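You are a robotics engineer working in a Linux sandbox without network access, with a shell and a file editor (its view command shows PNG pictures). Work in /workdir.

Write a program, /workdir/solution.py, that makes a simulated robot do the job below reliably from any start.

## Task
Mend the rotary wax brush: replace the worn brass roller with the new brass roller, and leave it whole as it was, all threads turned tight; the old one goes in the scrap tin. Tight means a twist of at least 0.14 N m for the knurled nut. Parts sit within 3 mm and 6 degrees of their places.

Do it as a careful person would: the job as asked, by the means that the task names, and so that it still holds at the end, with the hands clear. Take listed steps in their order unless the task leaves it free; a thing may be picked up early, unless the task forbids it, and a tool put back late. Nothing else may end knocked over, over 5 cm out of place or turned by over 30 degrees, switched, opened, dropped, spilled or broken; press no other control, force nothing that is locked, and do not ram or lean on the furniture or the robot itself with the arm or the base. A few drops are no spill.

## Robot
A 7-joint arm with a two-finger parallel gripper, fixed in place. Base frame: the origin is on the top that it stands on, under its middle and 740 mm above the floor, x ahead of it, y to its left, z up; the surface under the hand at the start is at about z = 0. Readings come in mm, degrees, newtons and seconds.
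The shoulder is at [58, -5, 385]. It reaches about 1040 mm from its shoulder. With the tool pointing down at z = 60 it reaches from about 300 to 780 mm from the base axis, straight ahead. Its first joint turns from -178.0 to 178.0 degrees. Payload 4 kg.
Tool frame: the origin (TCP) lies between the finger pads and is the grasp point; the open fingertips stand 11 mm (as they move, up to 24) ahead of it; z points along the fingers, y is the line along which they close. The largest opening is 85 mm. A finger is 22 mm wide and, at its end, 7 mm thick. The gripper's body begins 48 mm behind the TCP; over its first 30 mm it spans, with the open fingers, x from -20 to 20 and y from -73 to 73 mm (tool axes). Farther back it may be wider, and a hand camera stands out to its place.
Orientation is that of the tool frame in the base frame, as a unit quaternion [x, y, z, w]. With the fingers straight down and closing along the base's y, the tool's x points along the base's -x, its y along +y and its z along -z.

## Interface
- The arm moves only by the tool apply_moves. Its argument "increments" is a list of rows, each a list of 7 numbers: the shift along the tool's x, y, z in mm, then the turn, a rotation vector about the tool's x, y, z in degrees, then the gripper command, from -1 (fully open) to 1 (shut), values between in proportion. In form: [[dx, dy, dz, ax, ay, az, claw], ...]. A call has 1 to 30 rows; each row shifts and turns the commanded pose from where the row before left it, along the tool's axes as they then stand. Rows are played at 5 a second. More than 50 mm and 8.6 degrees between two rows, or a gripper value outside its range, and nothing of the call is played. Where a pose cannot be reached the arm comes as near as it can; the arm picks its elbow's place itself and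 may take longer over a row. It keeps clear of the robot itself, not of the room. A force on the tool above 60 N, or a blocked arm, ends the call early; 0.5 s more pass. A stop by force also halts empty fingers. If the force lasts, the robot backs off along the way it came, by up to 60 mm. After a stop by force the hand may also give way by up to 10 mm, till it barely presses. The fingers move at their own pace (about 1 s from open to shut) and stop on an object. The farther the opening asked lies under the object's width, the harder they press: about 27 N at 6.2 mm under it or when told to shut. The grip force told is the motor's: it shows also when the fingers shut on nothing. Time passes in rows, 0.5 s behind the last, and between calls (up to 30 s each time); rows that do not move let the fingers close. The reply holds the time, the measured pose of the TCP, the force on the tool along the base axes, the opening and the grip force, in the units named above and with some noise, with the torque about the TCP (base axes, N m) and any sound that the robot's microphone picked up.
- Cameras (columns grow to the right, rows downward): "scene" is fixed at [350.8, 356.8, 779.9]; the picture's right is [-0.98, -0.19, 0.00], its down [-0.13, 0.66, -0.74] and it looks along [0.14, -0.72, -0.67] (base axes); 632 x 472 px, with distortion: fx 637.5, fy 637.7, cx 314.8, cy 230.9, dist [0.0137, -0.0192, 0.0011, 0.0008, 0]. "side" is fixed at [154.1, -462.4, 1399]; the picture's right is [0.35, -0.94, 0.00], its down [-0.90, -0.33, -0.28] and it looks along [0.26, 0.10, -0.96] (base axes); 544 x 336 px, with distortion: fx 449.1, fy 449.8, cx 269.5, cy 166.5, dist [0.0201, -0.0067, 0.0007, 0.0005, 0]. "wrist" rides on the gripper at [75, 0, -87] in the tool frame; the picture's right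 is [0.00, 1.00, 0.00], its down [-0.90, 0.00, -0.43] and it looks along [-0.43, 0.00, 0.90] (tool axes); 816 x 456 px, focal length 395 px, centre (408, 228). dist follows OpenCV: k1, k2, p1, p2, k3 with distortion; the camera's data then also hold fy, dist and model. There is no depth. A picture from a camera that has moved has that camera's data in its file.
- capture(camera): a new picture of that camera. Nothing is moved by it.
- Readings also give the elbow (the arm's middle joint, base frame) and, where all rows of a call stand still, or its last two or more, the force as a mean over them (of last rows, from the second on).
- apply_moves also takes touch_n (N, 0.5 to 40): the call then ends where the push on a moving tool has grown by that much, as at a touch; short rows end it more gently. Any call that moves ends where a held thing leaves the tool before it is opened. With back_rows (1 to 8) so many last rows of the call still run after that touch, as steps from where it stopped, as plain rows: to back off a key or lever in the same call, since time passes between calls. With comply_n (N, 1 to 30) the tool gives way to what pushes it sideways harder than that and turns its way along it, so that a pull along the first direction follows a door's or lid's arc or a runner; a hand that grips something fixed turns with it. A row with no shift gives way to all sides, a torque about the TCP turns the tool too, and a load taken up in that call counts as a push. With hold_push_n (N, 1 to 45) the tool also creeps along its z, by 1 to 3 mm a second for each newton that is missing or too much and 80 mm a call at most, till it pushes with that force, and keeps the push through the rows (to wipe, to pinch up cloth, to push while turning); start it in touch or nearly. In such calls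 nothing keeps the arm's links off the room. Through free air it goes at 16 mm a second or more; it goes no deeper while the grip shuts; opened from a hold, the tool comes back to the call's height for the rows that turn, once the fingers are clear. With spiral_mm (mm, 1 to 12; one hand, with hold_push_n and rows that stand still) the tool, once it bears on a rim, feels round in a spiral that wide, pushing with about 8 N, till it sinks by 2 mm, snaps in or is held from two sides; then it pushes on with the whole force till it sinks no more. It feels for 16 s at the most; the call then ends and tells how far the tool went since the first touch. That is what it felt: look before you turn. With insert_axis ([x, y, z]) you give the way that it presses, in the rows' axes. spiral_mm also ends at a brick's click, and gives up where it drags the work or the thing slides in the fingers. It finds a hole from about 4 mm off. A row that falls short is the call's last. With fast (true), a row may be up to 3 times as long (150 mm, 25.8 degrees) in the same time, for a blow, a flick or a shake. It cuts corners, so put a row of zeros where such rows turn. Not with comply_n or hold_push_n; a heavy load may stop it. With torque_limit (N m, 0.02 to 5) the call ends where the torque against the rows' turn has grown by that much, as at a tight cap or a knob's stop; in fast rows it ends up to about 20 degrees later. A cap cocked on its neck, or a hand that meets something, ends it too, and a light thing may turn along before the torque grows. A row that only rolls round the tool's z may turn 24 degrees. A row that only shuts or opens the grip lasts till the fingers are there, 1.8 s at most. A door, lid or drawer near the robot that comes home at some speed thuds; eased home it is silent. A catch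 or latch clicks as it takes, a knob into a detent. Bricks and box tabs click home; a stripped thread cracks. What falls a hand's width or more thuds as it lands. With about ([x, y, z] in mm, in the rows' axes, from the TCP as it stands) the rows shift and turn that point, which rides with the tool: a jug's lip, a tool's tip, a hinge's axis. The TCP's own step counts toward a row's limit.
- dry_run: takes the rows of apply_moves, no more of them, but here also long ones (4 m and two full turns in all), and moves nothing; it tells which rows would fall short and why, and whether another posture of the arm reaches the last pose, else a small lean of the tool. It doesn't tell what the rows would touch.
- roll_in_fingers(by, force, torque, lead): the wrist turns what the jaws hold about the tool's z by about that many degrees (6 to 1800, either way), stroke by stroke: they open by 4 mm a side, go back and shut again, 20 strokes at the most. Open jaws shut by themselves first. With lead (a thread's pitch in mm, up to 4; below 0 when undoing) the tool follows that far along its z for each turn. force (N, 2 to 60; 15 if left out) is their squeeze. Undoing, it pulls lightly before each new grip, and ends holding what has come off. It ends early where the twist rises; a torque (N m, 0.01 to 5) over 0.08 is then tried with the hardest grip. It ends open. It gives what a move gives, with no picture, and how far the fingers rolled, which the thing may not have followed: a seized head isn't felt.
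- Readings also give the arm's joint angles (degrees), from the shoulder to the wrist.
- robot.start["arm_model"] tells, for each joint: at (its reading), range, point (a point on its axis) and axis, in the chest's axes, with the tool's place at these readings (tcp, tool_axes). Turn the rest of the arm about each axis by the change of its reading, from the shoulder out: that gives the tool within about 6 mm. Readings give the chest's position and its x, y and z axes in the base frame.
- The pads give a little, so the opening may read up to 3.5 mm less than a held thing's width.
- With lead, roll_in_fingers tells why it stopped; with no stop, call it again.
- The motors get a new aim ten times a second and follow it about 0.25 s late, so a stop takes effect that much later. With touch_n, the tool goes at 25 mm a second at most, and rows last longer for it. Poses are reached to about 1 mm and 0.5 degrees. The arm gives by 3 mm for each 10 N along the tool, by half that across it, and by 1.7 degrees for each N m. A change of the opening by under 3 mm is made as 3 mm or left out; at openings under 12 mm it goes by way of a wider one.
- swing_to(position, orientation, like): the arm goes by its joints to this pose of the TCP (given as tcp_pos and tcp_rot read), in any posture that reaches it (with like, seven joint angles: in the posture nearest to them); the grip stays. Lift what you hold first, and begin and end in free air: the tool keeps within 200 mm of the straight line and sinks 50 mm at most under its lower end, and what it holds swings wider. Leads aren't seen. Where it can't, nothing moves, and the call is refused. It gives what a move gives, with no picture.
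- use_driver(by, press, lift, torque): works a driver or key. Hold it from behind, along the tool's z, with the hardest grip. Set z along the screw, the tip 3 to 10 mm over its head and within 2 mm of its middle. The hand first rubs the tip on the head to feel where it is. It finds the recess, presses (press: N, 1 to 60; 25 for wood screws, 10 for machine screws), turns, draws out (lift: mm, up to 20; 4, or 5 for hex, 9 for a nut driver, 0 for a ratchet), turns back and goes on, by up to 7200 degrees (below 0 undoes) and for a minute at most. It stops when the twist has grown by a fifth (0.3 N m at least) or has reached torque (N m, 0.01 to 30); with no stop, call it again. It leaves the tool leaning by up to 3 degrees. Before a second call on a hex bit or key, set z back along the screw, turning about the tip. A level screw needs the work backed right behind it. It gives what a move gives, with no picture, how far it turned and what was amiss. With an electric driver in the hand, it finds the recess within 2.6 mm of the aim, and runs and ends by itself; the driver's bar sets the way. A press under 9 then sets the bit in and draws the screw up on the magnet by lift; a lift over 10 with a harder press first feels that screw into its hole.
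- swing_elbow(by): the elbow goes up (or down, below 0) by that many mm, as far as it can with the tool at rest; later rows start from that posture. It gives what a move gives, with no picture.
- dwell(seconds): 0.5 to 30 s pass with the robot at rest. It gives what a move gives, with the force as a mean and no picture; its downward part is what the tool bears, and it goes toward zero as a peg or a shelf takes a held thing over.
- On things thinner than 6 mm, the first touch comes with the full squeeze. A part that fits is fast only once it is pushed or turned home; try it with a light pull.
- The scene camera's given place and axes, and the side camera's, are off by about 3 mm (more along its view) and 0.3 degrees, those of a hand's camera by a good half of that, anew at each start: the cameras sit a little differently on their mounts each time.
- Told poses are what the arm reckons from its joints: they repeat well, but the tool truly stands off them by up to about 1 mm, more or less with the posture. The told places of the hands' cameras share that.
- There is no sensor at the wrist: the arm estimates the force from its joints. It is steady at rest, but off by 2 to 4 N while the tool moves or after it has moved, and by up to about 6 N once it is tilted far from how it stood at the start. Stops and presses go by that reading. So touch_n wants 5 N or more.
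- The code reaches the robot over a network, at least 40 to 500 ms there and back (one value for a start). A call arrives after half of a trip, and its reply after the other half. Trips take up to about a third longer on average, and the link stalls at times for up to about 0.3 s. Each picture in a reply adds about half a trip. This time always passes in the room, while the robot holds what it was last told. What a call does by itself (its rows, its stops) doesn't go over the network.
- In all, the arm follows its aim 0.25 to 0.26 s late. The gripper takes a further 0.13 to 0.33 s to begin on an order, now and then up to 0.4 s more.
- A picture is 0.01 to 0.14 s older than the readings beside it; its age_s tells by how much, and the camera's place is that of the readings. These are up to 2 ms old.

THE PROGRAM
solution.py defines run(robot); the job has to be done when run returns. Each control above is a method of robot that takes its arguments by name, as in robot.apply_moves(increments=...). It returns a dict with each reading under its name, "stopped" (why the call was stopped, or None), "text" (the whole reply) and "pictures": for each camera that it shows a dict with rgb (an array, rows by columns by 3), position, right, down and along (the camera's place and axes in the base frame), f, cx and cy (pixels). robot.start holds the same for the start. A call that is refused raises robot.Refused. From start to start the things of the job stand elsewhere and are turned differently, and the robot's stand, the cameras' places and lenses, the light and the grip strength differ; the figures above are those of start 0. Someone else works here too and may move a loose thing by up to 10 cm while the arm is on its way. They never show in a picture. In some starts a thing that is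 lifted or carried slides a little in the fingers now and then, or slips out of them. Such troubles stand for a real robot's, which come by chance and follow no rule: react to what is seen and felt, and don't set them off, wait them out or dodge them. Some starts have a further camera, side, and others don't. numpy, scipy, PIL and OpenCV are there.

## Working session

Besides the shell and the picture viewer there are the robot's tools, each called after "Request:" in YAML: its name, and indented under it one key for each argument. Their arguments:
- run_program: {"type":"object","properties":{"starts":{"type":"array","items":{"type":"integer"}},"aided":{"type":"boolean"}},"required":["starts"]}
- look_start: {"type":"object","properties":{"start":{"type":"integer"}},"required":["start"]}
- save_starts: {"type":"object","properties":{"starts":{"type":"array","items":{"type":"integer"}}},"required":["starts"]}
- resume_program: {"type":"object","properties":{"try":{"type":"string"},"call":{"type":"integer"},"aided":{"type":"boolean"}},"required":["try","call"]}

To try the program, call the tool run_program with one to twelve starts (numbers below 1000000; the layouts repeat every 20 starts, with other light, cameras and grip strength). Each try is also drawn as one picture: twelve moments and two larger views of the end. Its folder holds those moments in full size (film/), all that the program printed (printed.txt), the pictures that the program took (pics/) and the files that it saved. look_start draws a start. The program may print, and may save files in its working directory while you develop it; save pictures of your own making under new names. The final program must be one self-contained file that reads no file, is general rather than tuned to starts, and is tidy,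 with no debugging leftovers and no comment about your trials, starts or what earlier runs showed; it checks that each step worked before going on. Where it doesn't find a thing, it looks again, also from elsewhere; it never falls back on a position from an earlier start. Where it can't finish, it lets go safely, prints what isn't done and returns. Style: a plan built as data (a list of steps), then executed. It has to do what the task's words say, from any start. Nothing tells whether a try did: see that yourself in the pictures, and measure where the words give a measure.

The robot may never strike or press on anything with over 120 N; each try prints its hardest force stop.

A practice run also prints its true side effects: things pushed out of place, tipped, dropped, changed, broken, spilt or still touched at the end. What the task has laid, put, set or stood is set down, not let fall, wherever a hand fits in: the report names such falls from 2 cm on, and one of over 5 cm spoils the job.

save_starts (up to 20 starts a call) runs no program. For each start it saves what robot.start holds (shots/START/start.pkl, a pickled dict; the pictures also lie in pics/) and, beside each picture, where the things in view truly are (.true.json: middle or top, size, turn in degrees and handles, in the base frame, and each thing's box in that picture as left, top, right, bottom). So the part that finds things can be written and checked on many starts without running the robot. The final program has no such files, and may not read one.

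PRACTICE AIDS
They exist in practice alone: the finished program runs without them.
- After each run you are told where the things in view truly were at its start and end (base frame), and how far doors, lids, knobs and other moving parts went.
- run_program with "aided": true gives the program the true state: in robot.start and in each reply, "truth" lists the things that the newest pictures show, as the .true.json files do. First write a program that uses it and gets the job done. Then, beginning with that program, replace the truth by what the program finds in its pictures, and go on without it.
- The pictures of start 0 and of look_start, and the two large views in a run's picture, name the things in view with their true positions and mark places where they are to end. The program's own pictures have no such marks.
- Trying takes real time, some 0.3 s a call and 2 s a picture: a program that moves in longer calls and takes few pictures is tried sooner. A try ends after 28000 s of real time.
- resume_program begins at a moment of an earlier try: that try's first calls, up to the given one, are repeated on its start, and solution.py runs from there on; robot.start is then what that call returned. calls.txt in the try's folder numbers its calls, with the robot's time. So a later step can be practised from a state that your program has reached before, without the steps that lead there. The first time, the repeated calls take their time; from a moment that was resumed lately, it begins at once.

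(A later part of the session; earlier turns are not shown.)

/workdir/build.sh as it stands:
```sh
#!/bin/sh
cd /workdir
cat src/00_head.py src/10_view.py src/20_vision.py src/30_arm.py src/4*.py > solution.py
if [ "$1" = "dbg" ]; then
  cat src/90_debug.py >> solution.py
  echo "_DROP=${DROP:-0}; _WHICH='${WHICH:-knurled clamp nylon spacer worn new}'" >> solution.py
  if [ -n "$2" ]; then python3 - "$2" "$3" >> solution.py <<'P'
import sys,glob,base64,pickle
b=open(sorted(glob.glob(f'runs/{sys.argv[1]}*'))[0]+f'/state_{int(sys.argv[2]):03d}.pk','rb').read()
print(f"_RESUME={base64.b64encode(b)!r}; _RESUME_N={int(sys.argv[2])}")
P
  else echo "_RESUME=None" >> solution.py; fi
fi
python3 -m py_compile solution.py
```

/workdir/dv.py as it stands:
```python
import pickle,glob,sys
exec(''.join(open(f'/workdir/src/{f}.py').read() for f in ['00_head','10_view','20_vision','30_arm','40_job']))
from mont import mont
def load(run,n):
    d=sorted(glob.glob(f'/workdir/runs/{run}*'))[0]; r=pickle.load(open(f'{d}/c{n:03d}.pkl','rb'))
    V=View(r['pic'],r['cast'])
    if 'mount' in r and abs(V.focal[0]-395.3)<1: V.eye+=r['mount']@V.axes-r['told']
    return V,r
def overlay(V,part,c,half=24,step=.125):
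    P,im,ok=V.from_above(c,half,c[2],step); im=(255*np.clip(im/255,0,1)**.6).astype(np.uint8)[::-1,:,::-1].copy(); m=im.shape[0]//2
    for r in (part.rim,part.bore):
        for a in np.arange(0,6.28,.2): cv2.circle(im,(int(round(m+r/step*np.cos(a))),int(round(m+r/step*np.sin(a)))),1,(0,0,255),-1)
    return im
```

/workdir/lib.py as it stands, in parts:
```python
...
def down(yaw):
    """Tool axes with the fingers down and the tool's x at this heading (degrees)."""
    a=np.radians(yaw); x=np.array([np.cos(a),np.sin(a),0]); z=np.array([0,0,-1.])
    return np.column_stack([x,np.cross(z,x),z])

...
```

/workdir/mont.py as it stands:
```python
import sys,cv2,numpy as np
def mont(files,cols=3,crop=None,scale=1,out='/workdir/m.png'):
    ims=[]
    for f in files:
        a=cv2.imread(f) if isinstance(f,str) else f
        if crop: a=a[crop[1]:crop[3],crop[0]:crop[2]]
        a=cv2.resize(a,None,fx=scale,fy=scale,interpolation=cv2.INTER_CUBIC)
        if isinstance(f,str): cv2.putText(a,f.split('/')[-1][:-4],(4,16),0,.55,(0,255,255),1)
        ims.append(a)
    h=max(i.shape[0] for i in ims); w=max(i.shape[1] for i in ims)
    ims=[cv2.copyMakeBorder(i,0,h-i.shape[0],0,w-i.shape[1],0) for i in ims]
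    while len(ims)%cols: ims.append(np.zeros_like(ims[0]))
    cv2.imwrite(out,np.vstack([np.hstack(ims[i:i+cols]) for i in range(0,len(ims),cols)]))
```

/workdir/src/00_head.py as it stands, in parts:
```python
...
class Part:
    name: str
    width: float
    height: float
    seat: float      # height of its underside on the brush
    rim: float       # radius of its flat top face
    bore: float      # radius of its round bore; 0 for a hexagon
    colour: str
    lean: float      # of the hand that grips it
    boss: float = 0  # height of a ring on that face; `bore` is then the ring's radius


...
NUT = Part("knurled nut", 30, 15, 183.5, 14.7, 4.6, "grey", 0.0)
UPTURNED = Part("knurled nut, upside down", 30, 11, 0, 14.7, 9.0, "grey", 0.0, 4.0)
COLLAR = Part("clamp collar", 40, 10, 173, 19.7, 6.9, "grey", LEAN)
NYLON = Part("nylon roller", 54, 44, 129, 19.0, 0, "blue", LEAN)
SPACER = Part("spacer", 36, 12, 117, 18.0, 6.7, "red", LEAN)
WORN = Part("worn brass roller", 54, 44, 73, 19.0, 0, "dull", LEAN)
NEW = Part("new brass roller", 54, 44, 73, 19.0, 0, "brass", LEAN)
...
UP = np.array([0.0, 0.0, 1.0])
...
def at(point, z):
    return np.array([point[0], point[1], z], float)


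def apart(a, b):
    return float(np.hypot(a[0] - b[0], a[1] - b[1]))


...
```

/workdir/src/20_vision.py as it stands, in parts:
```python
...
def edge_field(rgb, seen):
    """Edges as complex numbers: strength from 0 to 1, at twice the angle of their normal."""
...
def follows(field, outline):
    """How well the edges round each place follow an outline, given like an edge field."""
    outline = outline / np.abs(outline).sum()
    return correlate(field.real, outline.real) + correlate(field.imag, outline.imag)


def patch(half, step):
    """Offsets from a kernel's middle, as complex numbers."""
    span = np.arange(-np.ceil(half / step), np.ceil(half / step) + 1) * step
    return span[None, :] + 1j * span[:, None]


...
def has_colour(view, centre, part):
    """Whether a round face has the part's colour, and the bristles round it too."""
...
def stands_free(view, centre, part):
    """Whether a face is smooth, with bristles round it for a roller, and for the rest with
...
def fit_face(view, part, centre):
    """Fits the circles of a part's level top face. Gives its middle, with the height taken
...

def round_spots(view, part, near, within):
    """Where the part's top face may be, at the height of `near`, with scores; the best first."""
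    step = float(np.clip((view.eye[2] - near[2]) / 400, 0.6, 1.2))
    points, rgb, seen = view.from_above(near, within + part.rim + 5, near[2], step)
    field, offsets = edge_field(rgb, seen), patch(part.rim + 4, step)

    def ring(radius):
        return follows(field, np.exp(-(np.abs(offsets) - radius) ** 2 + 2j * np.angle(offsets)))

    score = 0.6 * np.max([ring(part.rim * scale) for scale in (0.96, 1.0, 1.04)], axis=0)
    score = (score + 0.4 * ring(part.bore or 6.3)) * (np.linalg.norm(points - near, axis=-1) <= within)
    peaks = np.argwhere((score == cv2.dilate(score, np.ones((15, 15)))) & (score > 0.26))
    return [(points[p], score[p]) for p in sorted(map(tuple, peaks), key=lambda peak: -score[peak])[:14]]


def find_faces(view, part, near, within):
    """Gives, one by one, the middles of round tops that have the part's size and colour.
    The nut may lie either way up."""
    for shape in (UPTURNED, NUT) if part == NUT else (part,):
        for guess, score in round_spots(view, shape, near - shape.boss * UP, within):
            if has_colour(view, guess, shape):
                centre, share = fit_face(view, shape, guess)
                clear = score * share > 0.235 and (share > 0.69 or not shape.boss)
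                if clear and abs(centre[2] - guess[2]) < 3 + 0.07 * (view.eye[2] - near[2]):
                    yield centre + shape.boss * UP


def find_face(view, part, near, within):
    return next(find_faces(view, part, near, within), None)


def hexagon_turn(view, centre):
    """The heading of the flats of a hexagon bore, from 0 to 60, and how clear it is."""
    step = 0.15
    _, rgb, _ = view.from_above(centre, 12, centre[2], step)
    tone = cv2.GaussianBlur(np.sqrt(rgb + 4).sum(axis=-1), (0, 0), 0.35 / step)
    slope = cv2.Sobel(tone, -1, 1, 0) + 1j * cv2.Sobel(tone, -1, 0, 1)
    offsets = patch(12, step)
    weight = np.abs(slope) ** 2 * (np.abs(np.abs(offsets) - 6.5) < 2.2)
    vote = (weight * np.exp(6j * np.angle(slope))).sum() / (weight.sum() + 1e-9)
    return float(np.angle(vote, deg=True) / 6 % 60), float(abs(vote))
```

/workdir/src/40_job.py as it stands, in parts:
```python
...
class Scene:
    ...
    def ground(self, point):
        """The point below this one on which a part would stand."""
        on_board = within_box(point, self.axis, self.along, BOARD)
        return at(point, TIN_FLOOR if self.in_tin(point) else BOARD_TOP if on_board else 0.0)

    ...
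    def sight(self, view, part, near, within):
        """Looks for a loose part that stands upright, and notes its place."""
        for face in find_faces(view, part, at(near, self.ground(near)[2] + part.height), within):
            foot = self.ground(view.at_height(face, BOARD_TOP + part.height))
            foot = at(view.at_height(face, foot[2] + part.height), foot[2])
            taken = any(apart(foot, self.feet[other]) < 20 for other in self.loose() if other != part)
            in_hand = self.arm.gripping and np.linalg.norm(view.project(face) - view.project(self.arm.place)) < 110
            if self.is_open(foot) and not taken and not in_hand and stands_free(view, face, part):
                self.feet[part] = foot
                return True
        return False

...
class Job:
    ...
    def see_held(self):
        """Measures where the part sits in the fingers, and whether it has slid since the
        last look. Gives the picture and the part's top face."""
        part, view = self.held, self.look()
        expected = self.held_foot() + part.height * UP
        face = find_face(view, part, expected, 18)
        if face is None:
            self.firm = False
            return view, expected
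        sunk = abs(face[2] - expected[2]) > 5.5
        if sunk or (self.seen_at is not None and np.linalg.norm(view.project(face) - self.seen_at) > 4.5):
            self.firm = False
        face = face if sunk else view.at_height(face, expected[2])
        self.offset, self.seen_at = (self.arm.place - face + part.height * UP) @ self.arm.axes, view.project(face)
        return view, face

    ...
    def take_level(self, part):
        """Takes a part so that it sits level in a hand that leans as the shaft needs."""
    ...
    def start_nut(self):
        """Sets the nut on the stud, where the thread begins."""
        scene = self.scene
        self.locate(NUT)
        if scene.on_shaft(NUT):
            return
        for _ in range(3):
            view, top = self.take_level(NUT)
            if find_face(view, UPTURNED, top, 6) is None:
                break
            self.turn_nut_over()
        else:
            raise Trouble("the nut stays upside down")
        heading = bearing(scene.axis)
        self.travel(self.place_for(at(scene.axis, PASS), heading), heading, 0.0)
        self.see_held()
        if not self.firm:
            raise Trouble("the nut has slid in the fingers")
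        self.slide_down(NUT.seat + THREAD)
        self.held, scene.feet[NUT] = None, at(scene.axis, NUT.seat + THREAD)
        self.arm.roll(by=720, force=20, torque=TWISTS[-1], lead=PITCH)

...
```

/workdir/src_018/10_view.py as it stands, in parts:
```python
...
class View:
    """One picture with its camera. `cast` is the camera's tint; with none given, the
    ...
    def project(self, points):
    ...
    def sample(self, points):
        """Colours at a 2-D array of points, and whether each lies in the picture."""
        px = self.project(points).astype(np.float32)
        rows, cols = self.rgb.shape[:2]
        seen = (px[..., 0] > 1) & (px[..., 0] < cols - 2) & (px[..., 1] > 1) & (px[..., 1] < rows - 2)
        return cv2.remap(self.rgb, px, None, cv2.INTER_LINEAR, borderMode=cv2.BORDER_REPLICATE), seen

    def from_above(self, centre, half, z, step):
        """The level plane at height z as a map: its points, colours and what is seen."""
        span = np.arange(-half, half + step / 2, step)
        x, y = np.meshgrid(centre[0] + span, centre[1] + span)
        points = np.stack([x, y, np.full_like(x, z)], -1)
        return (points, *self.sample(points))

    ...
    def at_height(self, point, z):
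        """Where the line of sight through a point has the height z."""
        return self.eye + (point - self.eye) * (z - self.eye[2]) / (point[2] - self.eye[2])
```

```bash
cd /workdir && cp -r src src_021 && python3 - <<'P'
import re
p='src/20_vision.py'; s=open(p).read()
old=s[s.index('def round_spots'):s.index('def hexagon_turn')]
new='''def round_spots(view, part, near, within):
    """Where the part's top face may be, at the height of `near`, with scores; the best first."""
    step = float(np.clip((view.eye[2] - near[2]) / 400, 0.6, 1.2))
    maps = {rise: view.from_above(near, within + part.rim + 5, near[2] + rise, step) for rise in {0, part.boss}}
    fields = {rise: edge_field(rgb, seen) for rise, (_, rgb, seen) in maps.items()}
    points, offsets = maps[0][0], patch(part.rim + 4, step)

    def ring(radius, rise=0):
        return follows(fields[rise], np.exp(-(np.abs(offsets) - radius) ** 2 + 2j * np.angle(offsets)))

    score = 0.6 * np.max([ring(part.rim * scale) for scale in (0.96, 1.0, 1.04)], axis=0)
    score = (score + 0.4 * ring(part.bore or 6.3, part.boss)) * (np.linalg.norm(points - near, axis=-1) <= within)
    peaks = np.argwhere((score == cv2.dilate(score, np.ones((15, 15)))) & (score > 0.26))
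    return [(points[p], score[p]) for p in sorted(map(tuple, peaks), key=lambda peak: -score[peak])[:14]]


def matches(view, part, near, within):
    """Gives, one by one, the middles of round tops that have the part's size and colour, and
    how well each fits."""
    for guess, score in round_spots(view, part, near - part.boss * UP, within):
        if has_colour(view, guess, part):
            centre, share = fit_face(view, part, guess)
            if score * share > 0.235 and abs(centre[2] - guess[2]) < 3 + 0.07 * (view.eye[2] - near[2]):
                yield centre + part.boss * UP, score * share


def find_face(view, part, near, within):
    return next((face for face, _ in matches(view, part, near, within)), None)


def loose_faces(view, part, near, within):
    """The same for a part that is off the shaft, with the shape that it shows: the nut may
    lie either way up."""
    found = [(fit - 0.01 * shape.boss, face, shape) for shape in ((NUT, UPTURNED) if part == NUT else (part,))
             for face, fit in matches(view, shape, near, within)]
    return [entry[1:] for entry in sorted(found, key=lambda entry: -entry[0])]


'''
open(p,'w').write(s.replace(old,new))
p='src/00_head.py'; s=open(p).read()
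s=s.replace("    boss: float = 0  # height of a ring on that face; `bore` is then the ring's radius","    boss: float = 0  # by how much the bore's mouth stands above that face")
s=s.replace('30, 11, 0, 14.7, 9.0, "grey", 0.0, 4.0)','30, 11, 0, 14.7, 4.6, "grey", 0.0, 4.0)')
open(p,'w').write(s)
P
cat > up7.py <<'P'
from dv import *
from multiprocessing import Pool
import re
def one(f):
    d=pickle.load(open(f,'rb'))
    x=[x for x in d['truth'] or [] if x['name']=='knurled nut' and 'centre' in x]
    if not x or 10<x[0]['tilt']<170 or d['cast'] is None: return None
    x=x[0]; up=x['tilt']>90
    if not up and not re.search('nut|axis',d['step']): return None
    V=View(d['pic'],d['cast']); V.eye+=d['mount']@V.axes-d['told']
    foot=np.array(x['centre'],float)-7.5*UP; dist=np.linalg.norm(V.eye-foot); slant=np.degrees(np.arccos((V.eye-foot)[2]/dist))
    if not V.sample(foot[None,None])[1].all(): return None
    o=[]
    for U in (NUT,UPTURNED):
        m=list(matches(V,U,foot+15*UP,10))
        if not m: o.append((0,0,0,0)); continue
        c,q=max(m,key=lambda e:e[1]); o.append((q,c[2]-foot[2]-15,apart(V.at_height(c,foot[2]+15),foot),stands_free(V,c,NUT)))
    return f,up,d['held']==NUT.name,dist,slant,np.array(o,float),x['centre'][2]
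if __name__=='__main__':
    R=[r for r in Pool(8).map(one,sorted(glob.glob('runs/01[6-9]*/c*.pkl')+glob.glob('runs/02*/c*.pkl')),20) if r]
    pickle.dump(R,open('/tmp/up7.pk','wb'))
    for up in (1,0):
      for held,lo,hi,s0,s1 in((1,0,160,25,50),(1,0,160,0,25),(0,0,160,25,50),(0,160,240,35,70),(0,160,240,0,35),(0,240,400,0,60),(0,400,900,0,60)):
        rr=[r for r in R if r[1]==up and r[2]==held and lo<r[3]<=hi and s0<r[4]<=s1 and (held or r[6]<100)]
        if not rr: continue
        a=np.array([r[5] for r in rr]); q=a[...,0]; pick=(q[:,1]-0.04>q[:,0]).astype(int); b=a[np.arange(len(a)),pick]; ok=b[:,0]>0
        print('up' if up else 'normal','held' if held else 'free',lo,hi,s0,s1,len(a),'found',ok.sum(),'asU',(pick&ok).sum(),'free',int(b[ok,3].sum()),'N',np.percentile(q[:,0],[0,5,50,100]).round(2),'U',np.percentile(q[:,1],[0,5,50,100]).round(2),'U-N',np.percentile(q[:,1]-q[:,0],[0,5,50,95,100]).round(2), 'e',np.percentile(b[ok,2],[50,95,100]).round(1) if ok.any() else '', 'dz',np.percentile(b[ok,1],[0,50,100]).round(1) if ok.any() else '')
P
time OMP_NUM_THREADS=1 python3 up7.py
```

```text
up held 0 160 25 50 66 found 66 asU 66 free 49 N [0.   0.   0.   0.42] U [0.35 0.43 0.61 0.8 ] U-N [0.19 0.21 0.54 0.66 0.8 ] e [0.7 1.2 2. ] dz [-3.8 -1.8  1.1]
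up held 0 160 0 25 10 found 10 asU 10 free 10 N [0.27 0.29 0.43 0.51] U [0.49 0.5  0.55 0.67] U-N [0.04 0.07 0.14 0.25 0.25] e [1.1 1.8 1.8] dz [-1.9  1.5  2.7]
up free 0 160 25 50 35 found 35 asU 35 free 35 N [0.   0.   0.35 0.42] U [0.38 0.47 0.62 0.71] U-N [0.09 0.18 0.28 0.69 0.7 ] e [0.5 1.1 1.5] dz [-3.7 -1.9  0.6]
up free 160 240 35 70 12 found 12 asU 12 free 12 N [0.   0.   0.   0.43] U [0.48 0.49 0.64 0.72] U-N [0.29 0.4  0.59 0.72 0.72] e [1.  1.8 2.3] dz [-1.9 -1.4 -0.8]
up free 160 240 0 35 77 found 77 asU 75 free 77 N [0.   0.   0.27 0.71] U [0.55 0.6  0.72 0.79] U-N [0.02 0.06 0.47 0.72 0.78] e [0.7 1.3 2.1] dz [-6.7  0.   4.9]
up free 240 400 0 60 17 found 17 asU 17 free 16 N [0.   0.   0.51 0.78] U [0.65 0.65 0.71 0.87] U-N [0.09 0.1  0.18 0.68 0.76] e [0.5 0.9 1. ] dz [-13.2   2.4   8.6]
up free 400 900 0 60 30 found 27 asU 6 free 27 N [0.   0.   0.57 0.93] U [0.   0.   0.65 0.94] U-N [-0.52 -0.17  0.    0.24  0.77] e [1.4 2.7 2.9] dz [-12.8   3.9  16.6]
normal held 0 160 25 50 202 found 202 asU 0 free 142 N [0.33 0.47 0.62 0.81] U [0.   0.   0.24 0.36] U-N [-0.76 -0.66 -0.46 -0.28 -0.18] e [0.6 1.5 2.1] dz [-4.4 -1.4  1.6]
normal held 0 160 0 25 12 found 12 asU 0 free 12 N [0.53 0.55 0.59 0.68] U [0.32 0.32 0.38 0.51] U-N [-0.29 -0.29 -0.24 -0.13 -0.13] e [0.6 1.3 1.4] dz [-2.  -0.4  0.8]
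normal free 0 160 25 50 57 found 57 asU 0 free 56 N [0.55 0.57 0.74 0.82] U [0.   0.   0.26 0.34] U-N [-0.76 -0.68 -0.5  -0.34 -0.27] e [0.6 1.7 1.9] dz [-3.2 -1.3  1.1]
normal free 160 240 35 70 11 found 10 asU 0 free 10 N [0.   0.35 0.76 0.79] U [0.   0.   0.   0.29] U-N [-0.79 -0.79 -0.75 -0.24  0.  ] e [1.  2.1 2.1] dz [-2.3 -1.1  0.5]
normal free 160 240 0 35 128 found 128 asU 0 free 128 N [0.57 0.66 0.74 0.81] U [0.   0.   0.34 0.65] U-N [-0.81 -0.77 -0.39 -0.1   0.02] e [0.7 1.6 2.2] dz [-4.2 -0.7  4.3]
normal free 400 900 0 60 3 found 3 asU 0 free 3 N [0.79 0.79 0.8  0.82] U [0.8  0.8  0.8  0.82] U-N [-0. -0.  0.  0.  0.] e [1.5 1.9 1.9] dz [ 2.4  5.5 11.4]
real	1m18.627s
user	2m25.316s
sys	0m5.305s
```

```bash
cd /workdir && python3 - <<'P'
p='src/20_vision.py'; s=open(p).read()
old=s[s.index('def loose_faces'):s.index('def hexagon_turn')]
new='''def loose_faces(view, part, near, within):
    """The matches for a part that is off the shaft, the best first, each with the shape that
    it has: the nut may lie either way up."""
    shapes = (NUT, UPTURNED) if part == NUT else (part,)
    found = [(fit, face, shape) for shape in shapes for face, fit in matches(view, shape, near, within)]
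    return [entry[1:] for entry in sorted(found, key=lambda entry: -entry[0])]


def is_upturned(view, top):
    """Whether the nut whose top is here lies upside down."""
    return any(shape == UPTURNED for _, shape in loose_faces(view, NUT, top, 6)[:1])


'''
open(p,'w').write(s.replace(old,new))
p='src/40_job.py'; s=open(p).read()
s=s.replace("for face in find_faces(view, part, at(near, self.ground(near)[2] + part.height), within):","for face, _ in loose_faces(view, part, at(near, self.ground(near)[2] + part.height), within):")
s=s.replace("""        face = find_face(view, part, expected, 18)
        if face is None:
            self.firm = False
            return view, expected
""","""        faces = loose_faces(view, part, expected, 18)
        if not faces:
            self.firm = False
            return view, expected
        face, _ = faces[0]
""")
s=s.replace("""            view, top = self.take_level(NUT)
            if find_face(view, UPTURNED, top, 6) is None:
                break
""","""            if not is_upturned(*self.take_level(NUT)):
                break
""")
open(p,'w').write(s)
P
grep -n "find_faces" src/*.py
cat > cmp.py <<'P'
from dv import *
from multiprocessing import Pool
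import time
N={'new brass roller':NEW,'brush spacer':SPACER,'nylon roller':NYLON,'clamp collar':COLLAR,'worn brass roller':WORN,'knurled nut':NUT}
def one(f):
    d=pickle.load(open(f,'rb'))
    if d['cast'] is None: return []
    V=View(d['pic'],d['cast']); V.eye+=d['mount']@V.axes-d['told']; out=[]
    for x in d['truth'] or []:
        if x['name'] not in N or 'centre' not in x or 10<x['tilt']<170: continue
        p=N[x['name']]; top=np.array(x['centre'],float)+p.height/2*UP; held=d['held']==p.name
        if not held and top[2]>70: continue
        if not V.sample(top[None,None])[1].all(): continue
        w=18 if held else 120; t=time.process_time()
        B=[c for c,_ in loose_faces(V,p,top,w) if held or stands_free(V,c,p)]; t=time.process_time()-t
        A=[c for c,_ in matches(V,p,top,w) if held or stands_free(V,c,p)]
        e=[apart(V.at_height(L[0],top[2]),top) if L else -1 for L in (A,B)]
        out.append((f,p.name,held,*e,t))
    return out
if __name__=='__main__':
    R=sum(Pool(8).map(one,sorted(glob.glob('runs/018*/c*.pkl')+glob.glob('runs/021*/c*.pkl')),20),[])
    for n in sorted({r[1] for r in R}):
      for h in (0,1):
        a=np.array([r[3:] for r in R if r[1]==n and r[2]==h])
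        print(n,'held' if h else 'free',len(a),'miss',(a[:,:2]<0).sum(0),'wrong',(a[:,:2]>5).sum(0),'t',a[:,2].mean().round(2),a[:,2].max().round(2))
    for r in R:
        if r[4]>5 : print(r)
P
time OMP_NUM_THREADS=1 python3 cmp.py
```

```text
clamp collar free 282 miss [35 35] wrong [1 1] t 0.23 0.55
clamp collar held 45 miss [0 0] wrong [0 0] t 0.09 0.16
knurled nut free 484 miss [115  67] wrong [1 1] t 0.45 1.08
knurled nut held 159 miss [22  0] wrong [0 0] t 0.13 0.25
new brass roller free 374 miss [63 63] wrong [1 1] t 0.17 0.26
new brass roller held 43 miss [0 0] wrong [0 0] t 0.04 0.05
nylon roller free 210 miss [25 25] wrong [0 0] t 0.15 0.26
nylon roller held 45 miss [0 0] wrong [0 0] t 0.04 0.06
spacer free 157 miss [7 7] wrong [0 0] t 0.15 0.43
spacer held 45 miss [0 0] wrong [0 0] t 0.08 0.14
worn brass roller free 161 miss [29 29] wrong [0 0] t 0.16 0.29
worn brass roller held 12 miss [1 1] wrong [0 0] t 0.04 0.04
('runs/018_start71/c164.pkl', 'clamp collar', False, 115.56239190406939, 115.56239190406939, 0.355128858999997)
('runs/018_start72/c164.pkl', 'knurled nut', False, -1, 44.7719349830176, 0.8229488520000032)
('runs/021_start87/c036.pkl', 'new brass roller', False, 5.0612940056098905, 5.0612940056098905, 0.15739173800000117)
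real	7m2.054s
user	12m42.149s
sys	0m39.476s
```

```bash
cd /workdir && grep -n "loose_faces\|is_upturned\|find_faces\|matches(" src/*.py && cat > c1.py <<'P'
from dv import *
N={'new brass roller':NEW,'brush spacer':SPACER,'nylon roller':NYLON,'clamp collar':COLLAR,'worn brass roller':WORN,'knurled nut':NUT}
ims=[]
for run,n,name in (('018_start71',164,'clamp collar'),('018_start72',164,'knurled nut')):
    V,d=load(run,n); p=N[name]
    print(run,n,d['who'],d['held'],[(x['name'],np.round(x['centre']).tolist(),round(x['tilt'])) for x in d['truth'] if x['name'] in N])
    x=[x for x in d['truth'] if x['name']==name][0]; top=np.array(x['centre'],float)+p.height/2*UP
    im=np.ascontiguousarray(np.asarray(d['pic']['rgb'])[...,::-1])
    cv2.circle(im,tuple(V.project(top).astype(int).tolist()),6,(0,255,0),1)
    for c,s in loose_faces(V,p,top,120):
        print('  ',s.name,c.round(1),stands_free(V,c,p),V.project(c).round(), 'tcp px',V.project(d['tcp']).round()); cv2.circle(im,tuple(V.project(c).astype(int).tolist()),4,(0,0,255),1)
    ims.append(im)
cv2.imwrite('/tmp/c1.png',np.vstack(ims))
P
python3 c1.py
```

```text
src/20_vision.py:168:def matches(view, part, near, within):
src/20_vision.py:179:    return next((face for face, _ in matches(view, part, near, within)), None)
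src/20_vision.py:182:def loose_faces(view, part, near, within):
src/20_vision.py:186:    found = [(fit, face, shape) for shape in shapes for face, fit in matches(view, shape, near, within)]
src/20_vision.py:190:def is_upturned(view, top):
src/20_vision.py:192:    return any(shape == UPTURNED for _, shape in loose_faces(view, NUT, top, 6)[:1])
src/40_job.py:130:        for face, _ in loose_faces(view, part, at(near, self.ground(near)[2] + part.height), within):
src/40_job.py:228:        faces = loose_faces(view, part, expected, 18)
src/40_job.py:638:            if not is_upturned(*self.take_level(NUT)):
018_start71 164 fit/see_held new brass roller [('new brass roller', [483.0, -183.0, 237.0], 1), ('brush spacer', [527.0, -103.0, 11.0], 0), ('nylon roller', [459.0, -35.0, 27.0], 0), ('clamp collar', [595.0, -171.0, 10.0], 0), ('knurled nut', [364.0, -297.0, 8.0], 180), ('worn brass roller', [621.0, -311.0, 31.0], 0)]
   clamp collar [ 480.4 -184.2   35.2] True [407. 333.] tcp px [408. 336.]
018_start72 164 fit/see_held new brass roller [('new brass roller', [9.0, -420.0, 238.0], 0), ('nylon roller', [100.0, -491.0, 27.0], 0), ('clamp collar', [-18.0, -276.0, 10.0], 0), ('knurled nut', [-55.0, -518.0, 13.0], 0), ('worn brass roller', [17.0, -610.0, 31.0], 0)]
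   knurled nut, upside down [ -64.  -445.5   -5.3] False [438. 416.] tcp px [409. 329.]
   knurled nut, upside down [ -67.1 -427.1   -1.7] False [418. 421.] tcp px [409. 329.]
   knurled nut, upside down [ -29.2 -488.2   -5.9] True [485. 373.] tcp px [409. 329.]
   knurled nut, upside down [ -66.9 -408.8   -3.6] False [397. 420.] tcp px [409. 329.]
   knurled nut, upside down [ -43.7 -476.4   -3.7] False [473. 391.] tcp px [409. 329.]
```

View /tmp/c1.png

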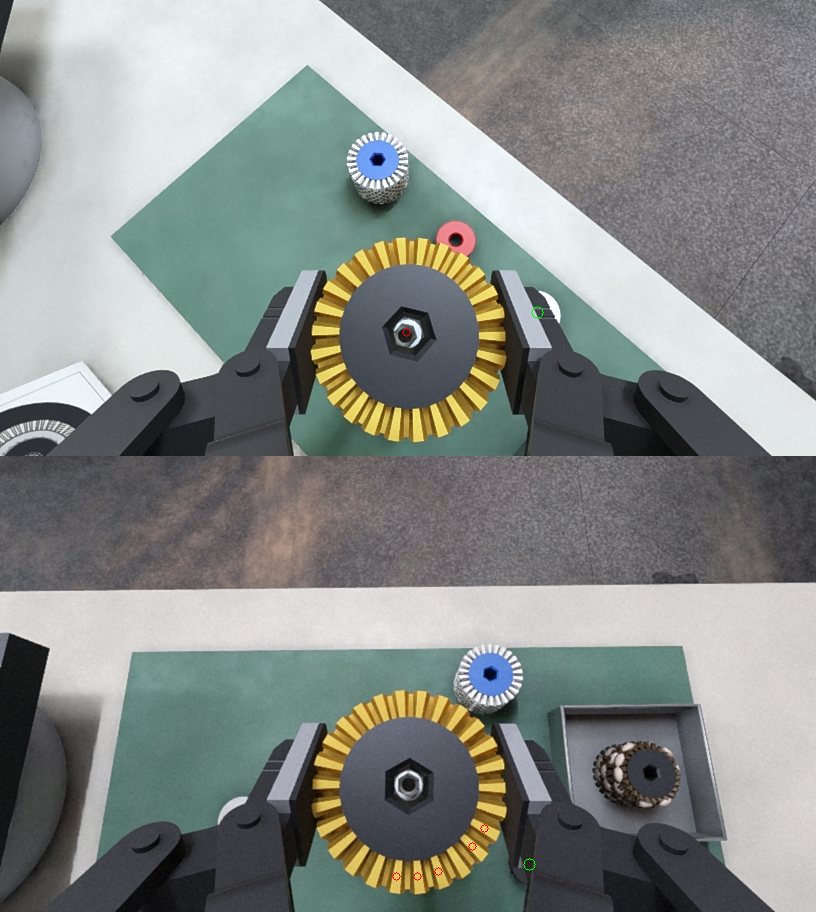

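```bash
cd /workdir && ./build.sh dbg && sed -n '/^def _flip/,$p' runs/021_start75/solution.py > flip_hook.py && cat flip_hook.py >> solution.py && python3 -m py_compile solution.py && tail -14 solution.py
```

```text
    _run(_P)
    print('real', round(_time.time() - t0))
_DROP=0; _WHICH='knurled clamp nylon spacer worn new'
_RESUME=None
def _flip(job):
    arm = job.arm
    job.take(NUT); job.park(QUARTER); job.pick_up(NUT, job.scene.turning_grip)
    foot = at(job.held_foot(), BOARD_TOP)
    job.quarter_turn(foot, 9.5, 15); job.lower(foot)
    place = foot + grip_offset(NUT, arm.heading, QUARTER[0]) - 8.5 * level(arm.heading)
    job.go(place + 5 * UP, lean=QUARTER[0]); job.feel(place)
    arm.fingers(21); job.now_holds(NUT, arm.place - foot); job.go(arm.aim + 15 * UP, step=8)
    job.quarter_turn(foot, 15, 5.5); job.set_down(foot)
PLAN = PLAN[:4] + [("lay the nut upside down", _flip)] + PLAN[-2:]
```

Request:
run_program:
  starts: [75,76,77,78,79,80,81,82,83,87,88,92]
  aided: true

```text
start 75: the program ran to its end; ended at 673 s after 188 calls; force stops 0; side effects: none; picture: runs/022_start75/film.png
truly, at the start (base frame, mm): new brass roller middle [323.0, -81.0, 27.0], turned 110.0 degrees; brush spacer middle [375.0, -290.0, 123.0], turned 135.0 degrees; nylon roller middle [375.0, -290.0, 151.0], turned 135.0 degrees; clamp collar middle [375.0, -290.0, 178.0], turned 135.0 degrees; knurled nut middle [375.0, -290.0, 191.0], turned 135.0 degrees; worn brass roller middle [375.0, -290.0, 95.0], turned 135.0 degrees; scrap tin top [516.0, -417.0, 9.0], turned 135.0 degrees; brush handle middle [375.0, -290.0, 102.0], turned 135.0 degrees; brush work board middle [375.0, -290.0, 27.0], turned 135.0 degrees
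truly, at the end (base frame, mm): new brass roller middle [323.0, -81.0, 27.0], turned 110.0 degrees; brush spacer middle [375.0, -290.0, 123.0], turned 137.0 degrees; nylon roller middle [375.0, -290.0, 151.0], turned 137.0 degrees; clamp collar middle [375.0, -290.0, 178.0], turned 137.0 degrees; knurled nut middle [375.0, -290.0, 191.0], turned -147.0 degrees; worn brass roller middle [375.0, -290.0, 95.0], turned 137.0 degrees; scrap tin top [516.0, -417.0, 9.0], turned 135.0 degrees; brush handle middle [375.0, -290.0, 102.0], turned 136.0 degrees; brush work board middle [375.0, -290.0, 27.0], turned 135.0 degrees; scrap tin middle [516.0, -417.0, 23.0], turned 135.0 degrees; wax brush leaflet middle [159.0, -549.0, 133.0], turned 151.0 degrees
The brush is mended, its nut holds a twist of 0.3 N m and the worn roller is in the tin.
real 897

start 76: the program ran to its end; ended at 611 s after 180 calls; force stops 0; side effects: none; picture: runs/022_start76/film.png
truly, at the start (base frame, mm): new brass roller middle [380.0, -75.0, 27.0], turned -169.0 degrees; brush spacer middle [410.0, -254.0, 123.0], turned 135.0 degrees; nylon roller middle [410.0, -254.0, 151.0], turned 135.0 degrees; clamp collar middle [410.0, -254.0, 178.0], turned 135.0 degrees; knurled nut middle [410.0, -254.0, 191.0], turned 135.0 degrees; worn brass roller middle [410.0, -254.0, 95.0], turned 135.0 degrees; scrap tin top [552.0, -382.0, 9.0], turned 135.0 degrees; brush handle middle [410.0, -254.0, 102.0], turned 135.0 degrees; brush work board middle [410.0, -254.0, 27.0], turned 135.0 degrees; scrap tin middle [552.0, -382.0, 23.0], turned 135.0 degrees
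truly, at the end (base frame, mm): new brass roller middle [380.0, -75.0, 27.0], turned -169.0 degrees; brush spacer middle [410.0, -254.0, 123.0], turned 136.0 degrees; nylon roller middle [410.0, -254.0, 151.0], turned 136.0 degrees; clamp collar middle [410.0, -254.0, 178.0], turned 136.0 degrees; knurled nut middle [410.0, -254.0, 191.0], turned 163.0 degrees; worn brass roller middle [410.0, -254.0, 95.0], turned 136.0 degrees; scrap tin top [552.0, -382.0, 9.0], turned 135.0 degrees; brush handle middle [410.0, -254.0, 102.0], turned 136.0 degrees; brush work board middle [410.0, -254.0, 27.0], turned 135.0 degrees; scrap tin middle [552.0, -382.0, 23.0], turned 135.0 degrees; wax brush leaflet middle [112.0, -389.0, 133.0], turned 153.0 degrees
The brush is mended, its nut holds a twist of 0.3 N m and the worn roller is in the tin.
real 833

start 77: the program ran to its end; ended at 630 s after 188 calls; force stops 0; side effects: none; picture: runs/022_start77/film.png
truly, at the start (base frame, mm): new brass roller middle [34.0, -264.0, 27.0], turned -85.0 degrees; brush spacer middle [60.0, -520.0, 123.0], turned 90.0 degrees; nylon roller middle [60.0, -520.0, 151.0], turned 90.0 degrees; clamp collar middle [60.0, -520.0, 178.0], turned 90.0 degrees; knurled nut middle [60.0, -520.0, 191.0], turned 90.0 degrees; worn brass roller middle [60.0, -520.0, 95.0], turned 90.0 degrees; scrap tin top [70.0, -710.0, 9.0], turned 90.0 degrees; brush handle middle [60.0, -520.0, 102.0], turned 90.0 degrees; brush work board middle [60.0, -520.0, 27.0], turned 90.0 degrees; wax brush leaflet middle [-230.0, -462.0, 133.0], turned 77.0 degrees; scrap tin middle [70.0, -710.0, 23.0], turned 90.0 degrees
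truly, at the end (base frame, mm): new brass roller middle [34.0, -264.0, 27.0], turned -85.0 degrees; brush spacer middle [60.0, -520.0, 123.0], turned 91.0 degrees; nylon roller middle [60.0, -520.0, 151.0], turned 91.0 degrees; clamp collar middle [60.0, -520.0, 178.0], turned 91.0 degrees; knurled nut middle [60.0, -520.0, 191.0], turned 90.0 degrees; worn brass roller middle [60.0, -520.0, 95.0], turned 91.0 degrees; scrap tin top [70.0, -710.0, 9.0], turned 90.0 degrees; brush handle middle [60.0, -520.0, 102.0], turned 91.0 degrees; brush work board middle [60.0, -520.0, 27.0], turned 90.0 degrees; scrap tin middle [70.0, -710.0, 23.0], turned 90.0 degrees; wax brush leaflet middle [-230.0, -462.0, 133.0], turned 77.0 degrees
The brush is mended, its nut holds a twist of 0.3 N m and the worn roller is in the tin.
real 826

start 78: the program ran to its end; ended at 708 s after 173 calls; force stops 0; side effects: none; picture: runs/022_start78/film.png
truly, at the start (base frame, mm): new brass roller middle [409.0, -112.0, 27.0], turned -32.0 degrees; brush spacer middle [481.0, -254.0, 123.0], turned 135.0 degrees; nylon roller middle [481.0, -254.0, 151.0], turned 135.0 degrees; clamp collar middle [481.0, -254.0, 178.0], turned 135.0 degrees; knurled nut middle [481.0, -254.0, 191.0], turned 135.0 degrees; worn brass roller middle [481.0, -254.0, 95.0], turned 135.0 degrees; scrap tin top [622.0, -382.0, 9.0], turned 135.0 degrees
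truly, at the end (base frame, mm): new brass roller middle [409.0, -112.0, 27.0], turned -32.0 degrees; nylon roller middle [481.0, -254.0, 151.0], turned 137.0 degrees; clamp collar middle [481.0, -254.0, 178.0], turned 137.0 degrees; knurled nut middle [481.0, -254.0, 191.0], turned 167.0 degrees; worn brass roller middle [481.0, -254.0, 95.0], turned 137.0 degrees; scrap tin top [622.0, -382.0, 9.0], turned 135.0 degrees; brush handle middle [481.0, -254.0, 102.0], turned 137.0 degrees; brush work board middle [481.0, -254.0, 27.0], turned 135.0 degrees; scrap tin middle [622.0, -382.0, 23.0], turned 135.0 degrees; wax brush leaflet middle [214.0, -374.0, 133.0], turned 137.0 degrees
   call 38 While trying to unscrew the nut and set it aside: the knurled nut is not in the fingers.
The brush is mended, its nut holds a twist of 0.3 N m and the worn roller is in the tin.
real 893

start 79: the program ran to its end; ended at 627 s after 185 calls; force stops 0; side effects: none; picture: runs/022_start79/film.png
truly, at the start (base frame, mm): new brass roller middle [231.0, -187.0, 27.0], turned -12.0 degrees; nylon roller middle [375.0, -219.0, 151.0], turned 135.0 degrees; clamp collar middle [375.0, -219.0, 178.0], turned 135.0 degrees; knurled nut middle [375.0, -219.0, 191.0], turned 135.0 degrees; worn brass roller middle [375.0, -219.0, 95.0], turned 135.0 degrees; scrap tin top [516.0, -346.0, 9.0], turned 135.0 degrees; brush handle middle [375.0, -219.0, 102.0], turned 135.0 degrees
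truly, at the end (base frame, mm): new brass roller middle [231.0, -187.0, 27.0], turned -12.0 degrees; nylon roller middle [375.0, -219.0, 151.0], turned 136.0 degrees; clamp collar middle [375.0, -218.0, 178.0], turned 136.0 degrees; knurled nut middle [375.0, -219.0, 191.0], turned -19.0 degrees; worn brass roller middle [375.0, -219.0, 95.0], turned 136.0 degrees; scrap tin top [516.0, -346.0, 9.0], turned 135.0 degrees; brush handle middle [375.0, -219.0, 102.0], turned 136.0 degrees; brush work board middle [375.0, -219.0, 27.0], turned 135.0 degrees; scrap tin middle [516.0, -346.0, 23.0], turned 135.0 degrees; wax brush leaflet middle [184.0, -483.0, 133.0], turned 145.0 degrees
The brush is mended, its nut holds a twist of 0.3 N m and the worn roller is in the tin.
real 843

start 80: the program ran to its end; ended at 613 s after 178 calls; force stops 0; side effects: none; picture: runs/022_start80/film.png
truly, at the start (base frame, mm): new brass roller middle [312.0, -143.0, 27.0], turned -77.0 degrees; brush spacer middle [375.0, -290.0, 123.0], turned 135.0 degrees; nylon roller middle [375.0, -290.0, 151.0], turned 135.0 degrees; clamp collar middle [375.0, -290.0, 178.0], turned 135.0 degrees; knurled nut middle [375.0, -290.0, 191.0], turned 135.0 degrees; worn brass roller middle [375.0, -290.0, 95.0], turned 135.0 degrees; scrap tin top [516.0, -417.0, 9.0], turned 135.0 degrees; brush handle middle [375.0, -290.0, 102.0], turned 135.0 degrees; brush work board middle [375.0, -290.0, 27.0], turned 135.0 degrees; wax brush leaflet middle [220.0, -583.0, 133.0], turned 122.0 degrees
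truly, at the end (base frame, mm): new brass roller middle [312.0, -143.0, 27.0], turned -77.0 degrees; brush spacer middle [375.0, -290.0, 123.0], turned 137.0 degrees; nylon roller middle [375.0, -290.0, 151.0], turned 137.0 degrees; clamp collar middle [375.0, -290.0, 178.0], turned 137.0 degrees; knurled nut middle [375.0, -290.0, 191.0], turned 172.0 degrees; worn brass roller middle [375.0, -290.0, 95.0], turned 137.0 degrees; scrap tin top [516.0, -417.0, 9.0], turned 135.0 degrees; brush handle middle [375.0, -290.0, 102.0], turned 137.0 degrees; brush work board middle [375.0, -290.0, 27.0], turned 135.0 degrees; scrap tin middle [516.0, -417.0, 23.0], turned 135.0 degrees; wax brush leaflet middle [220.0, -583.0, 133.0], turned 122.0 degrees
The brush is mended, its nut holds a twist of 0.3 N m and the worn roller is in the tin.
real 858

start 81: the program ran to its end; ended at 695 s after 176 calls; force stops 0; side effects: none; picture: runs/022_start81/film.png
truly, at the start (base frame, mm): new brass roller middle [177.0, -220.0, 27.0], turned 126.0 degrees; brush spacer middle [160.0, -470.0, 123.0], turned 90.0 degrees; nylon roller middle [160.0, -470.0, 151.0], turned 90.0 degrees; clamp collar middle [160.0, -470.0, 178.0], turned 90.0 degrees; knurled nut middle [160.0, -470.0, 191.0], turned 90.0 degrees; worn brass roller middle [160.0, -470.0, 95.0], turned 90.0 degrees; scrap tin top [170.0, -660.0, 9.0], turned 90.0 degrees; brush handle middle [160.0, -470.0, 102.0], turned 90.0 degrees
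truly, at the end (base frame, mm): new brass roller middle [177.0, -220.0, 27.0], turned 126.0 degrees; brush spacer middle [160.0, -470.0, 123.0], turned 91.0 degrees; nylon roller middle [160.0, -470.0, 151.0], turned 91.0 degrees; clamp collar middle [160.0, -470.0, 178.0], turned 91.0 degrees; knurled nut middle [160.0, -470.0, 191.0], turned 123.0 degrees; worn brass roller middle [160.0, -470.0, 95.0], turned 91.0 degrees; scrap tin top [170.0, -660.0, 9.0], turned 90.0 degrees; brush handle middle [160.0, -470.0, 102.0], turned 91.0 degrees; brush work board middle [160.0, -470.0, 27.0], turned 90.0 degrees; scrap tin middle [170.0, -660.0, 23.0], turned 90.0 degrees; wax brush leaflet middle [-134.0, -400.0, 133.0], turned 103.0 degrees
The brush is mended, its nut holds a twist of 0.3 N m and the worn roller is in the tin.
real 896

start 82: the program ran to its end; ended at 619 s after 176 calls; force stops 0; side effects: none; picture: runs/022_start82/film.png
truly, at the start (base frame, mm): new brass roller middle [234.0, -160.0, 27.0], turned 169.0 degrees; brush spacer middle [375.0, -290.0, 123.0], turned 135.0 degrees; nylon roller middle [375.0, -290.0, 151.0], turned 135.0 degrees; clamp collar middle [375.0, -290.0, 178.0], turned 135.0 degrees; knurled nut middle [375.0, -290.0, 191.0], turned 135.0 degrees; worn brass roller middle [375.0, -290.0, 95.0], turned 135.0 degrees; scrap tin top [516.0, -417.0, 9.0], turned 135.0 degrees; wax brush leaflet middle [228.0, -521.0, 133.0], turned 129.0 degrees; brush handle middle [375.0, -290.0, 102.0], turned 135.0 degrees
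truly, at the end (base frame, mm): new brass roller middle [234.0, -160.0, 27.0], turned 169.0 degrees; brush spacer middle [375.0, -290.0, 123.0], turned 136.0 degrees; nylon roller middle [375.0, -290.0, 151.0], turned 136.0 degrees; clamp collar middle [375.0, -289.0, 178.0], turned 136.0 degrees; knurled nut middle [375.0, -290.0, 191.0], turned 172.0 degrees; worn brass roller middle [375.0, -290.0, 95.0], turned 136.0 degrees; scrap tin top [516.0, -417.0, 9.0], turned 135.0 degrees; brush handle middle [375.0, -290.0, 102.0], turned 136.0 degrees; brush work board middle [375.0, -290.0, 27.0], turned 135.0 degrees; wax brush leaflet middle [228.0, -521.0, 133.0], turned 129.0 degrees; scrap tin middle [516.0, -417.0, 23.0], turned 135.0 degrees
The brush is mended, its nut holds a twist of 0.3 N m and the worn roller is in the tin.
real 823

start 83: the program ran to its end; ended at 677 s after 212 calls; force stops 0; side effects: none; picture: runs/022_start83/film.png
truly, at the start (base frame, mm): new brass roller middle [431.0, -180.0, 27.0], turned 24.0 degrees; brush spacer middle [410.0, -325.0, 123.0], turned 135.0 degrees; nylon roller middle [410.0, -325.0, 151.0], turned 135.0 degrees; clamp collar middle [410.0, -325.0, 178.0], turned 135.0 degrees; knurled nut middle [410.0, -325.0, 191.0], turned 135.0 degrees; worn brass roller middle [410.0, -325.0, 95.0], turned 135.0 degrees; scrap tin top [552.0, -452.0, 9.0], turned 135.0 degrees; brush handle middle [410.0, -325.0, 102.0], turned 135.0 degrees
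truly, at the end (base frame, mm): new brass roller middle [431.0, -180.0, 27.0], turned 24.0 degrees; brush spacer middle [410.0, -325.0, 123.0], turned 137.0 degrees; nylon roller middle [410.0, -325.0, 151.0], turned 137.0 degrees; clamp collar middle [410.0, -325.0, 178.0], turned 137.0 degrees; knurled nut middle [410.0, -325.0, 191.0], turned -114.0 degrees; worn brass roller middle [410.0, -325.0, 95.0], turned 137.0 degrees; scrap tin top [552.0, -452.0, 9.0], turned 135.0 degrees; brush handle middle [410.0, -325.0, 102.0], turned 137.0 degrees; brush work board middle [410.0, -325.0, 27.0], turned 135.0 degrees; scrap tin middle [552.0, -452.0, 23.0], turned 135.0 degrees; wax brush leaflet middle [234.0, -590.0, 133.0], turned 128.0 degrees
   call 55 While trying to lay the nut upside down: the knurled nut is not in the fingers.
   call 84 While trying to lay the nut upside down: the arm stopped on its way: out of reach.
The brush is mended, its nut holds a twist of 0.3 N m and the worn roller is in the tin.
real 869

start 87: the program ran to its end; ended at 628 s after 183 calls; force stops 0; side effects: none; picture: runs/022_start87/film.png
truly, at the start (base frame, mm): new brass roller middle [325.0, 694.0, 27.0], turned 41.0 degrees; nylon roller middle [310.0, 430.0, 151.0], turned 90.0 degrees; clamp collar middle [310.0, 430.0, 178.0], turned 90.0 degrees; knurled nut middle [310.0, 430.0, 191.0], turned 90.0 degrees; worn brass roller middle [310.0, 430.0, 95.0], turned 90.0 degrees; scrap tin top [320.0, 240.0, 9.0], turned 90.0 degrees; brush handle middle [310.0, 430.0, 102.0], turned 90.0 degrees; wax brush leaflet middle [-7.0, 452.0, 133.0], turned 96.0 degrees; brush work board middle [310.0, 430.0, 27.0], turned 90.0 degrees
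truly, at the end (base frame, mm): new brass roller middle [325.0, 694.0, 27.0], turned 41.0 degrees; nylon roller middle [310.0, 430.0, 151.0], turned 92.0 degrees; clamp collar middle [310.0, 430.0, 178.0], turned 92.0 degrees; knurled nut middle [310.0, 430.0, 191.0], turned 86.0 degrees; worn brass roller middle [310.0, 430.0, 95.0], turned 92.0 degrees; scrap tin top [320.0, 240.0, 9.0], turned 90.0 degrees; brush handle middle [310.0, 430.0, 102.0], turned 92.0 degrees; brush work board middle [310.0, 430.0, 27.0], turned 90.0 degrees; scrap tin middle [320.0, 240.0, 23.0], turned 90.0 degrees; wax brush leaflet middle [-7.0, 452.0, 133.0], turned 96.0 degrees
The brush is mended, its nut holds a twist of 0.3 N m and the worn roller is in the tin.
real 887

start 88: the program ran to its end; ended at 649 s after 182 calls; force stops 0; side effects: none; picture: runs/022_start88/film.png
truly, at the start (base frame, mm): new brass roller middle [396.0, 268.0, 27.0], turned -95.0 degrees; brush spacer middle [520.0, 260.0, 123.0], turned 180.0 degrees; nylon roller middle [520.0, 260.0, 151.0], turned -180.0 degrees; clamp collar middle [520.0, 260.0, 178.0], turned -180.0 degrees; knurled nut middle [520.0, 260.0, 191.0], turned 180.0 degrees; worn brass roller middle [520.0, 260.0, 95.0], turned 180.0 degrees; scrap tin top [710.0, 270.0, 9.0], turned -180.0 degrees
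truly, at the end (base frame, mm): new brass roller middle [396.0, 268.0, 27.0], turned -95.0 degrees; nylon roller middle [520.0, 260.0, 151.0], turned -178.0 degrees; clamp collar middle [520.0, 260.0, 178.0], turned -178.0 degrees; knurled nut middle [520.0, 260.0, 191.0], turned -149.0 degrees; worn brass roller middle [520.0, 260.0, 95.0], turned -178.0 degrees; scrap tin top [710.0, 270.0, 9.0], turned 180.0 degrees; brush handle middle [520.0, 260.0, 102.0], turned -179.0 degrees; brush work board middle [520.0, 260.0, 27.0], turned 180.0 degrees; scrap tin middle [710.0, 270.0, 23.0], turned 180.0 degrees; wax brush leaflet middle [635.0, -26.0, 133.0], turned 172.0 degrees
The brush is mended, its nut holds a twist of 0.3 N m and the worn roller is in the tin.
real 863

start 92: the program ran to its end; ended at 672 s after 181 calls; force stops 0; side effects: none; picture: runs/022_start92/film.png
truly, at the start (base frame, mm): new brass roller middle [112.0, -240.0, 27.0], turned 109.0 degrees; nylon roller middle [10.0, -420.0, 151.0], turned 90.0 degrees; clamp collar middle [10.0, -420.0, 178.0], turned 90.0 degrees; knurled nut middle [10.0, -420.0, 191.0], turned 90.0 degrees; worn brass roller middle [10.0, -420.0, 95.0], turned 90.0 degrees; scrap tin top [20.0, -610.0, 9.0], turned 90.0 degrees; brush handle middle [10.0, -420.0, 102.0], turned 90.0 degrees; brush work board middle [10.0, -420.0, 27.0], turned 90.0 degrees; scrap tin middle [20.0, -610.0, 23.0], turned 90.0 degrees
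truly, at the end (base frame, mm): new brass roller middle [112.0, -240.0, 27.0], turned 109.0 degrees; nylon roller middle [10.0, -420.0, 151.0], turned 92.0 degrees; clamp collar middle [10.0, -420.0, 178.0], turned 92.0 degrees; knurled nut middle [10.0, -420.0, 191.0], turned 104.0 degrees; worn brass roller middle [10.0, -420.0, 95.0], turned 92.0 degrees; scrap tin top [20.0, -610.0, 9.0], turned 90.0 degrees; brush handle middle [10.0, -420.0, 102.0], turned 91.0 degrees; brush work board middle [10.0, -420.0, 27.0], turned 90.0 degrees; scrap tin middle [20.0, -610.0, 23.0], turned 90.0 degrees; wax brush leaflet middle [-276.0, -331.0, 133.0], turned 82.0 degrees
The brush is mended, its nut holds a twist of 0.3 N m and the worn roller is in the tin.
real 890
```

```bash
cd /workdir && for d in runs/022_*; do echo "$d: $(grep -o 'nut([^)]*)' $d/log.txt | awk -F'[,)]' '{printf "%s/%s ",$3,$5}' | tr ' ' '\n' | uniq | tr '\n' ' ' | cut -c1-230)"; done; ./build.sh && wc -l solution.py && awk 'length>120{print FILENAME": "FNR": "length}' solution.py; python3 -m pyflakes solution.py 2>&1 | head; python3 - <<'P'
import re,collections
s=open('/workdir/solution.py').read()
names=re.findall(r'def (\w+)',s)+re.findall(r'^([A-Z_, ]+) =',s,re.M)
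names=[n.strip() for x in names for n in x.split(',')]
print([n for n in names if len(re.findall(r'\b'+n+r'\b',s))<2])
print(re.findall(r'open\(|pickle|truth|imread|imwrite',s))
P
```

```text
runs/022_start75: 191/0 194/0 197/0 224/1 13/0 96/0 13/0 13/180 27/180 97/180 13/180 13/0 27/0 224/0 196/0 193/0 191/0 
runs/022_start76: 191/0 194/0 196/0 221/1 13/0 97/0 13/0 13/180 27/180 97/180 13/180 13/0 28/0 223/0 196/0 193/0 191/0 
runs/022_start77: 191/0 194/0 197/0 220/1 13/0 13/1 97/1 13/0 13/180 28/180 96/180 13/180 13/0 28/0 224/0 196/0 193/0 191/0 
runs/022_start78: 191/0 194/0 197/0 224/1 13/0 97/0 13/0 13/180 27/180 97/180 13/180 13/0 28/0 224/0 196/0 193/0 191/0 
runs/022_start79: 191/0 194/0 196/0 224/1 13/0 97/0 13/0 13/180 28/180 97/180 13/180 13/0 27/0 224/0 196/0 193/0 191/0 
runs/022_start80: 191/0 194/0 196/0 223/0 13/0 97/0 13/0 13/180 28/180 97/180 13/180 13/0 27/0 225/0 196/0 193/0 191/0 
runs/022_start81: 191/0 194/0 196/0 223/0 13/0 96/0 13/0 13/180 27/180 96/180 13/180 13/0 27/0 223/0 196/0 193/0 191/0 
runs/022_start82: 191/0 194/0 196/0 223/1 13/0 97/0 13/0 13/180 28/180 97/180 13/180 13/0 28/0 225/0 196/0 193/0 191/0 
runs/022_start83: 191/0 194/0 196/0 222/1 13/0 97/0 242/1 13/0 13/180 27/180 97/180 13/180 13/0 27/0 225/0 196/0 193/0 191/0 
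runs/022_start87: 191/0 194/0 196/0 224/0 13/0 96/0 13/0 13/180 28/180 96/180 13/180 13/0 28/1 223/0 196/0 193/0 191/0 
runs/022_start88: 191/0 194/0 196/0 222/0 13/0 97/0 13/0 13/180 28/180 97/180 13/180 13/0 28/0 223/1 196/0 193/0 191/0 
runs/022_start92: 191/0 194/0 196/0 224/0 13/0 96/0 13/0 13/180 28/180 97/180 13/180 13/0 28/0 224/0 196/0 193/0 191/0 
1238 solution.py
solution.py: 437: 121
solution.py: 438: 126
solution.py: 477: 123
python3.13: No module named pyflakes
['run']
['open(', 'open(']
```

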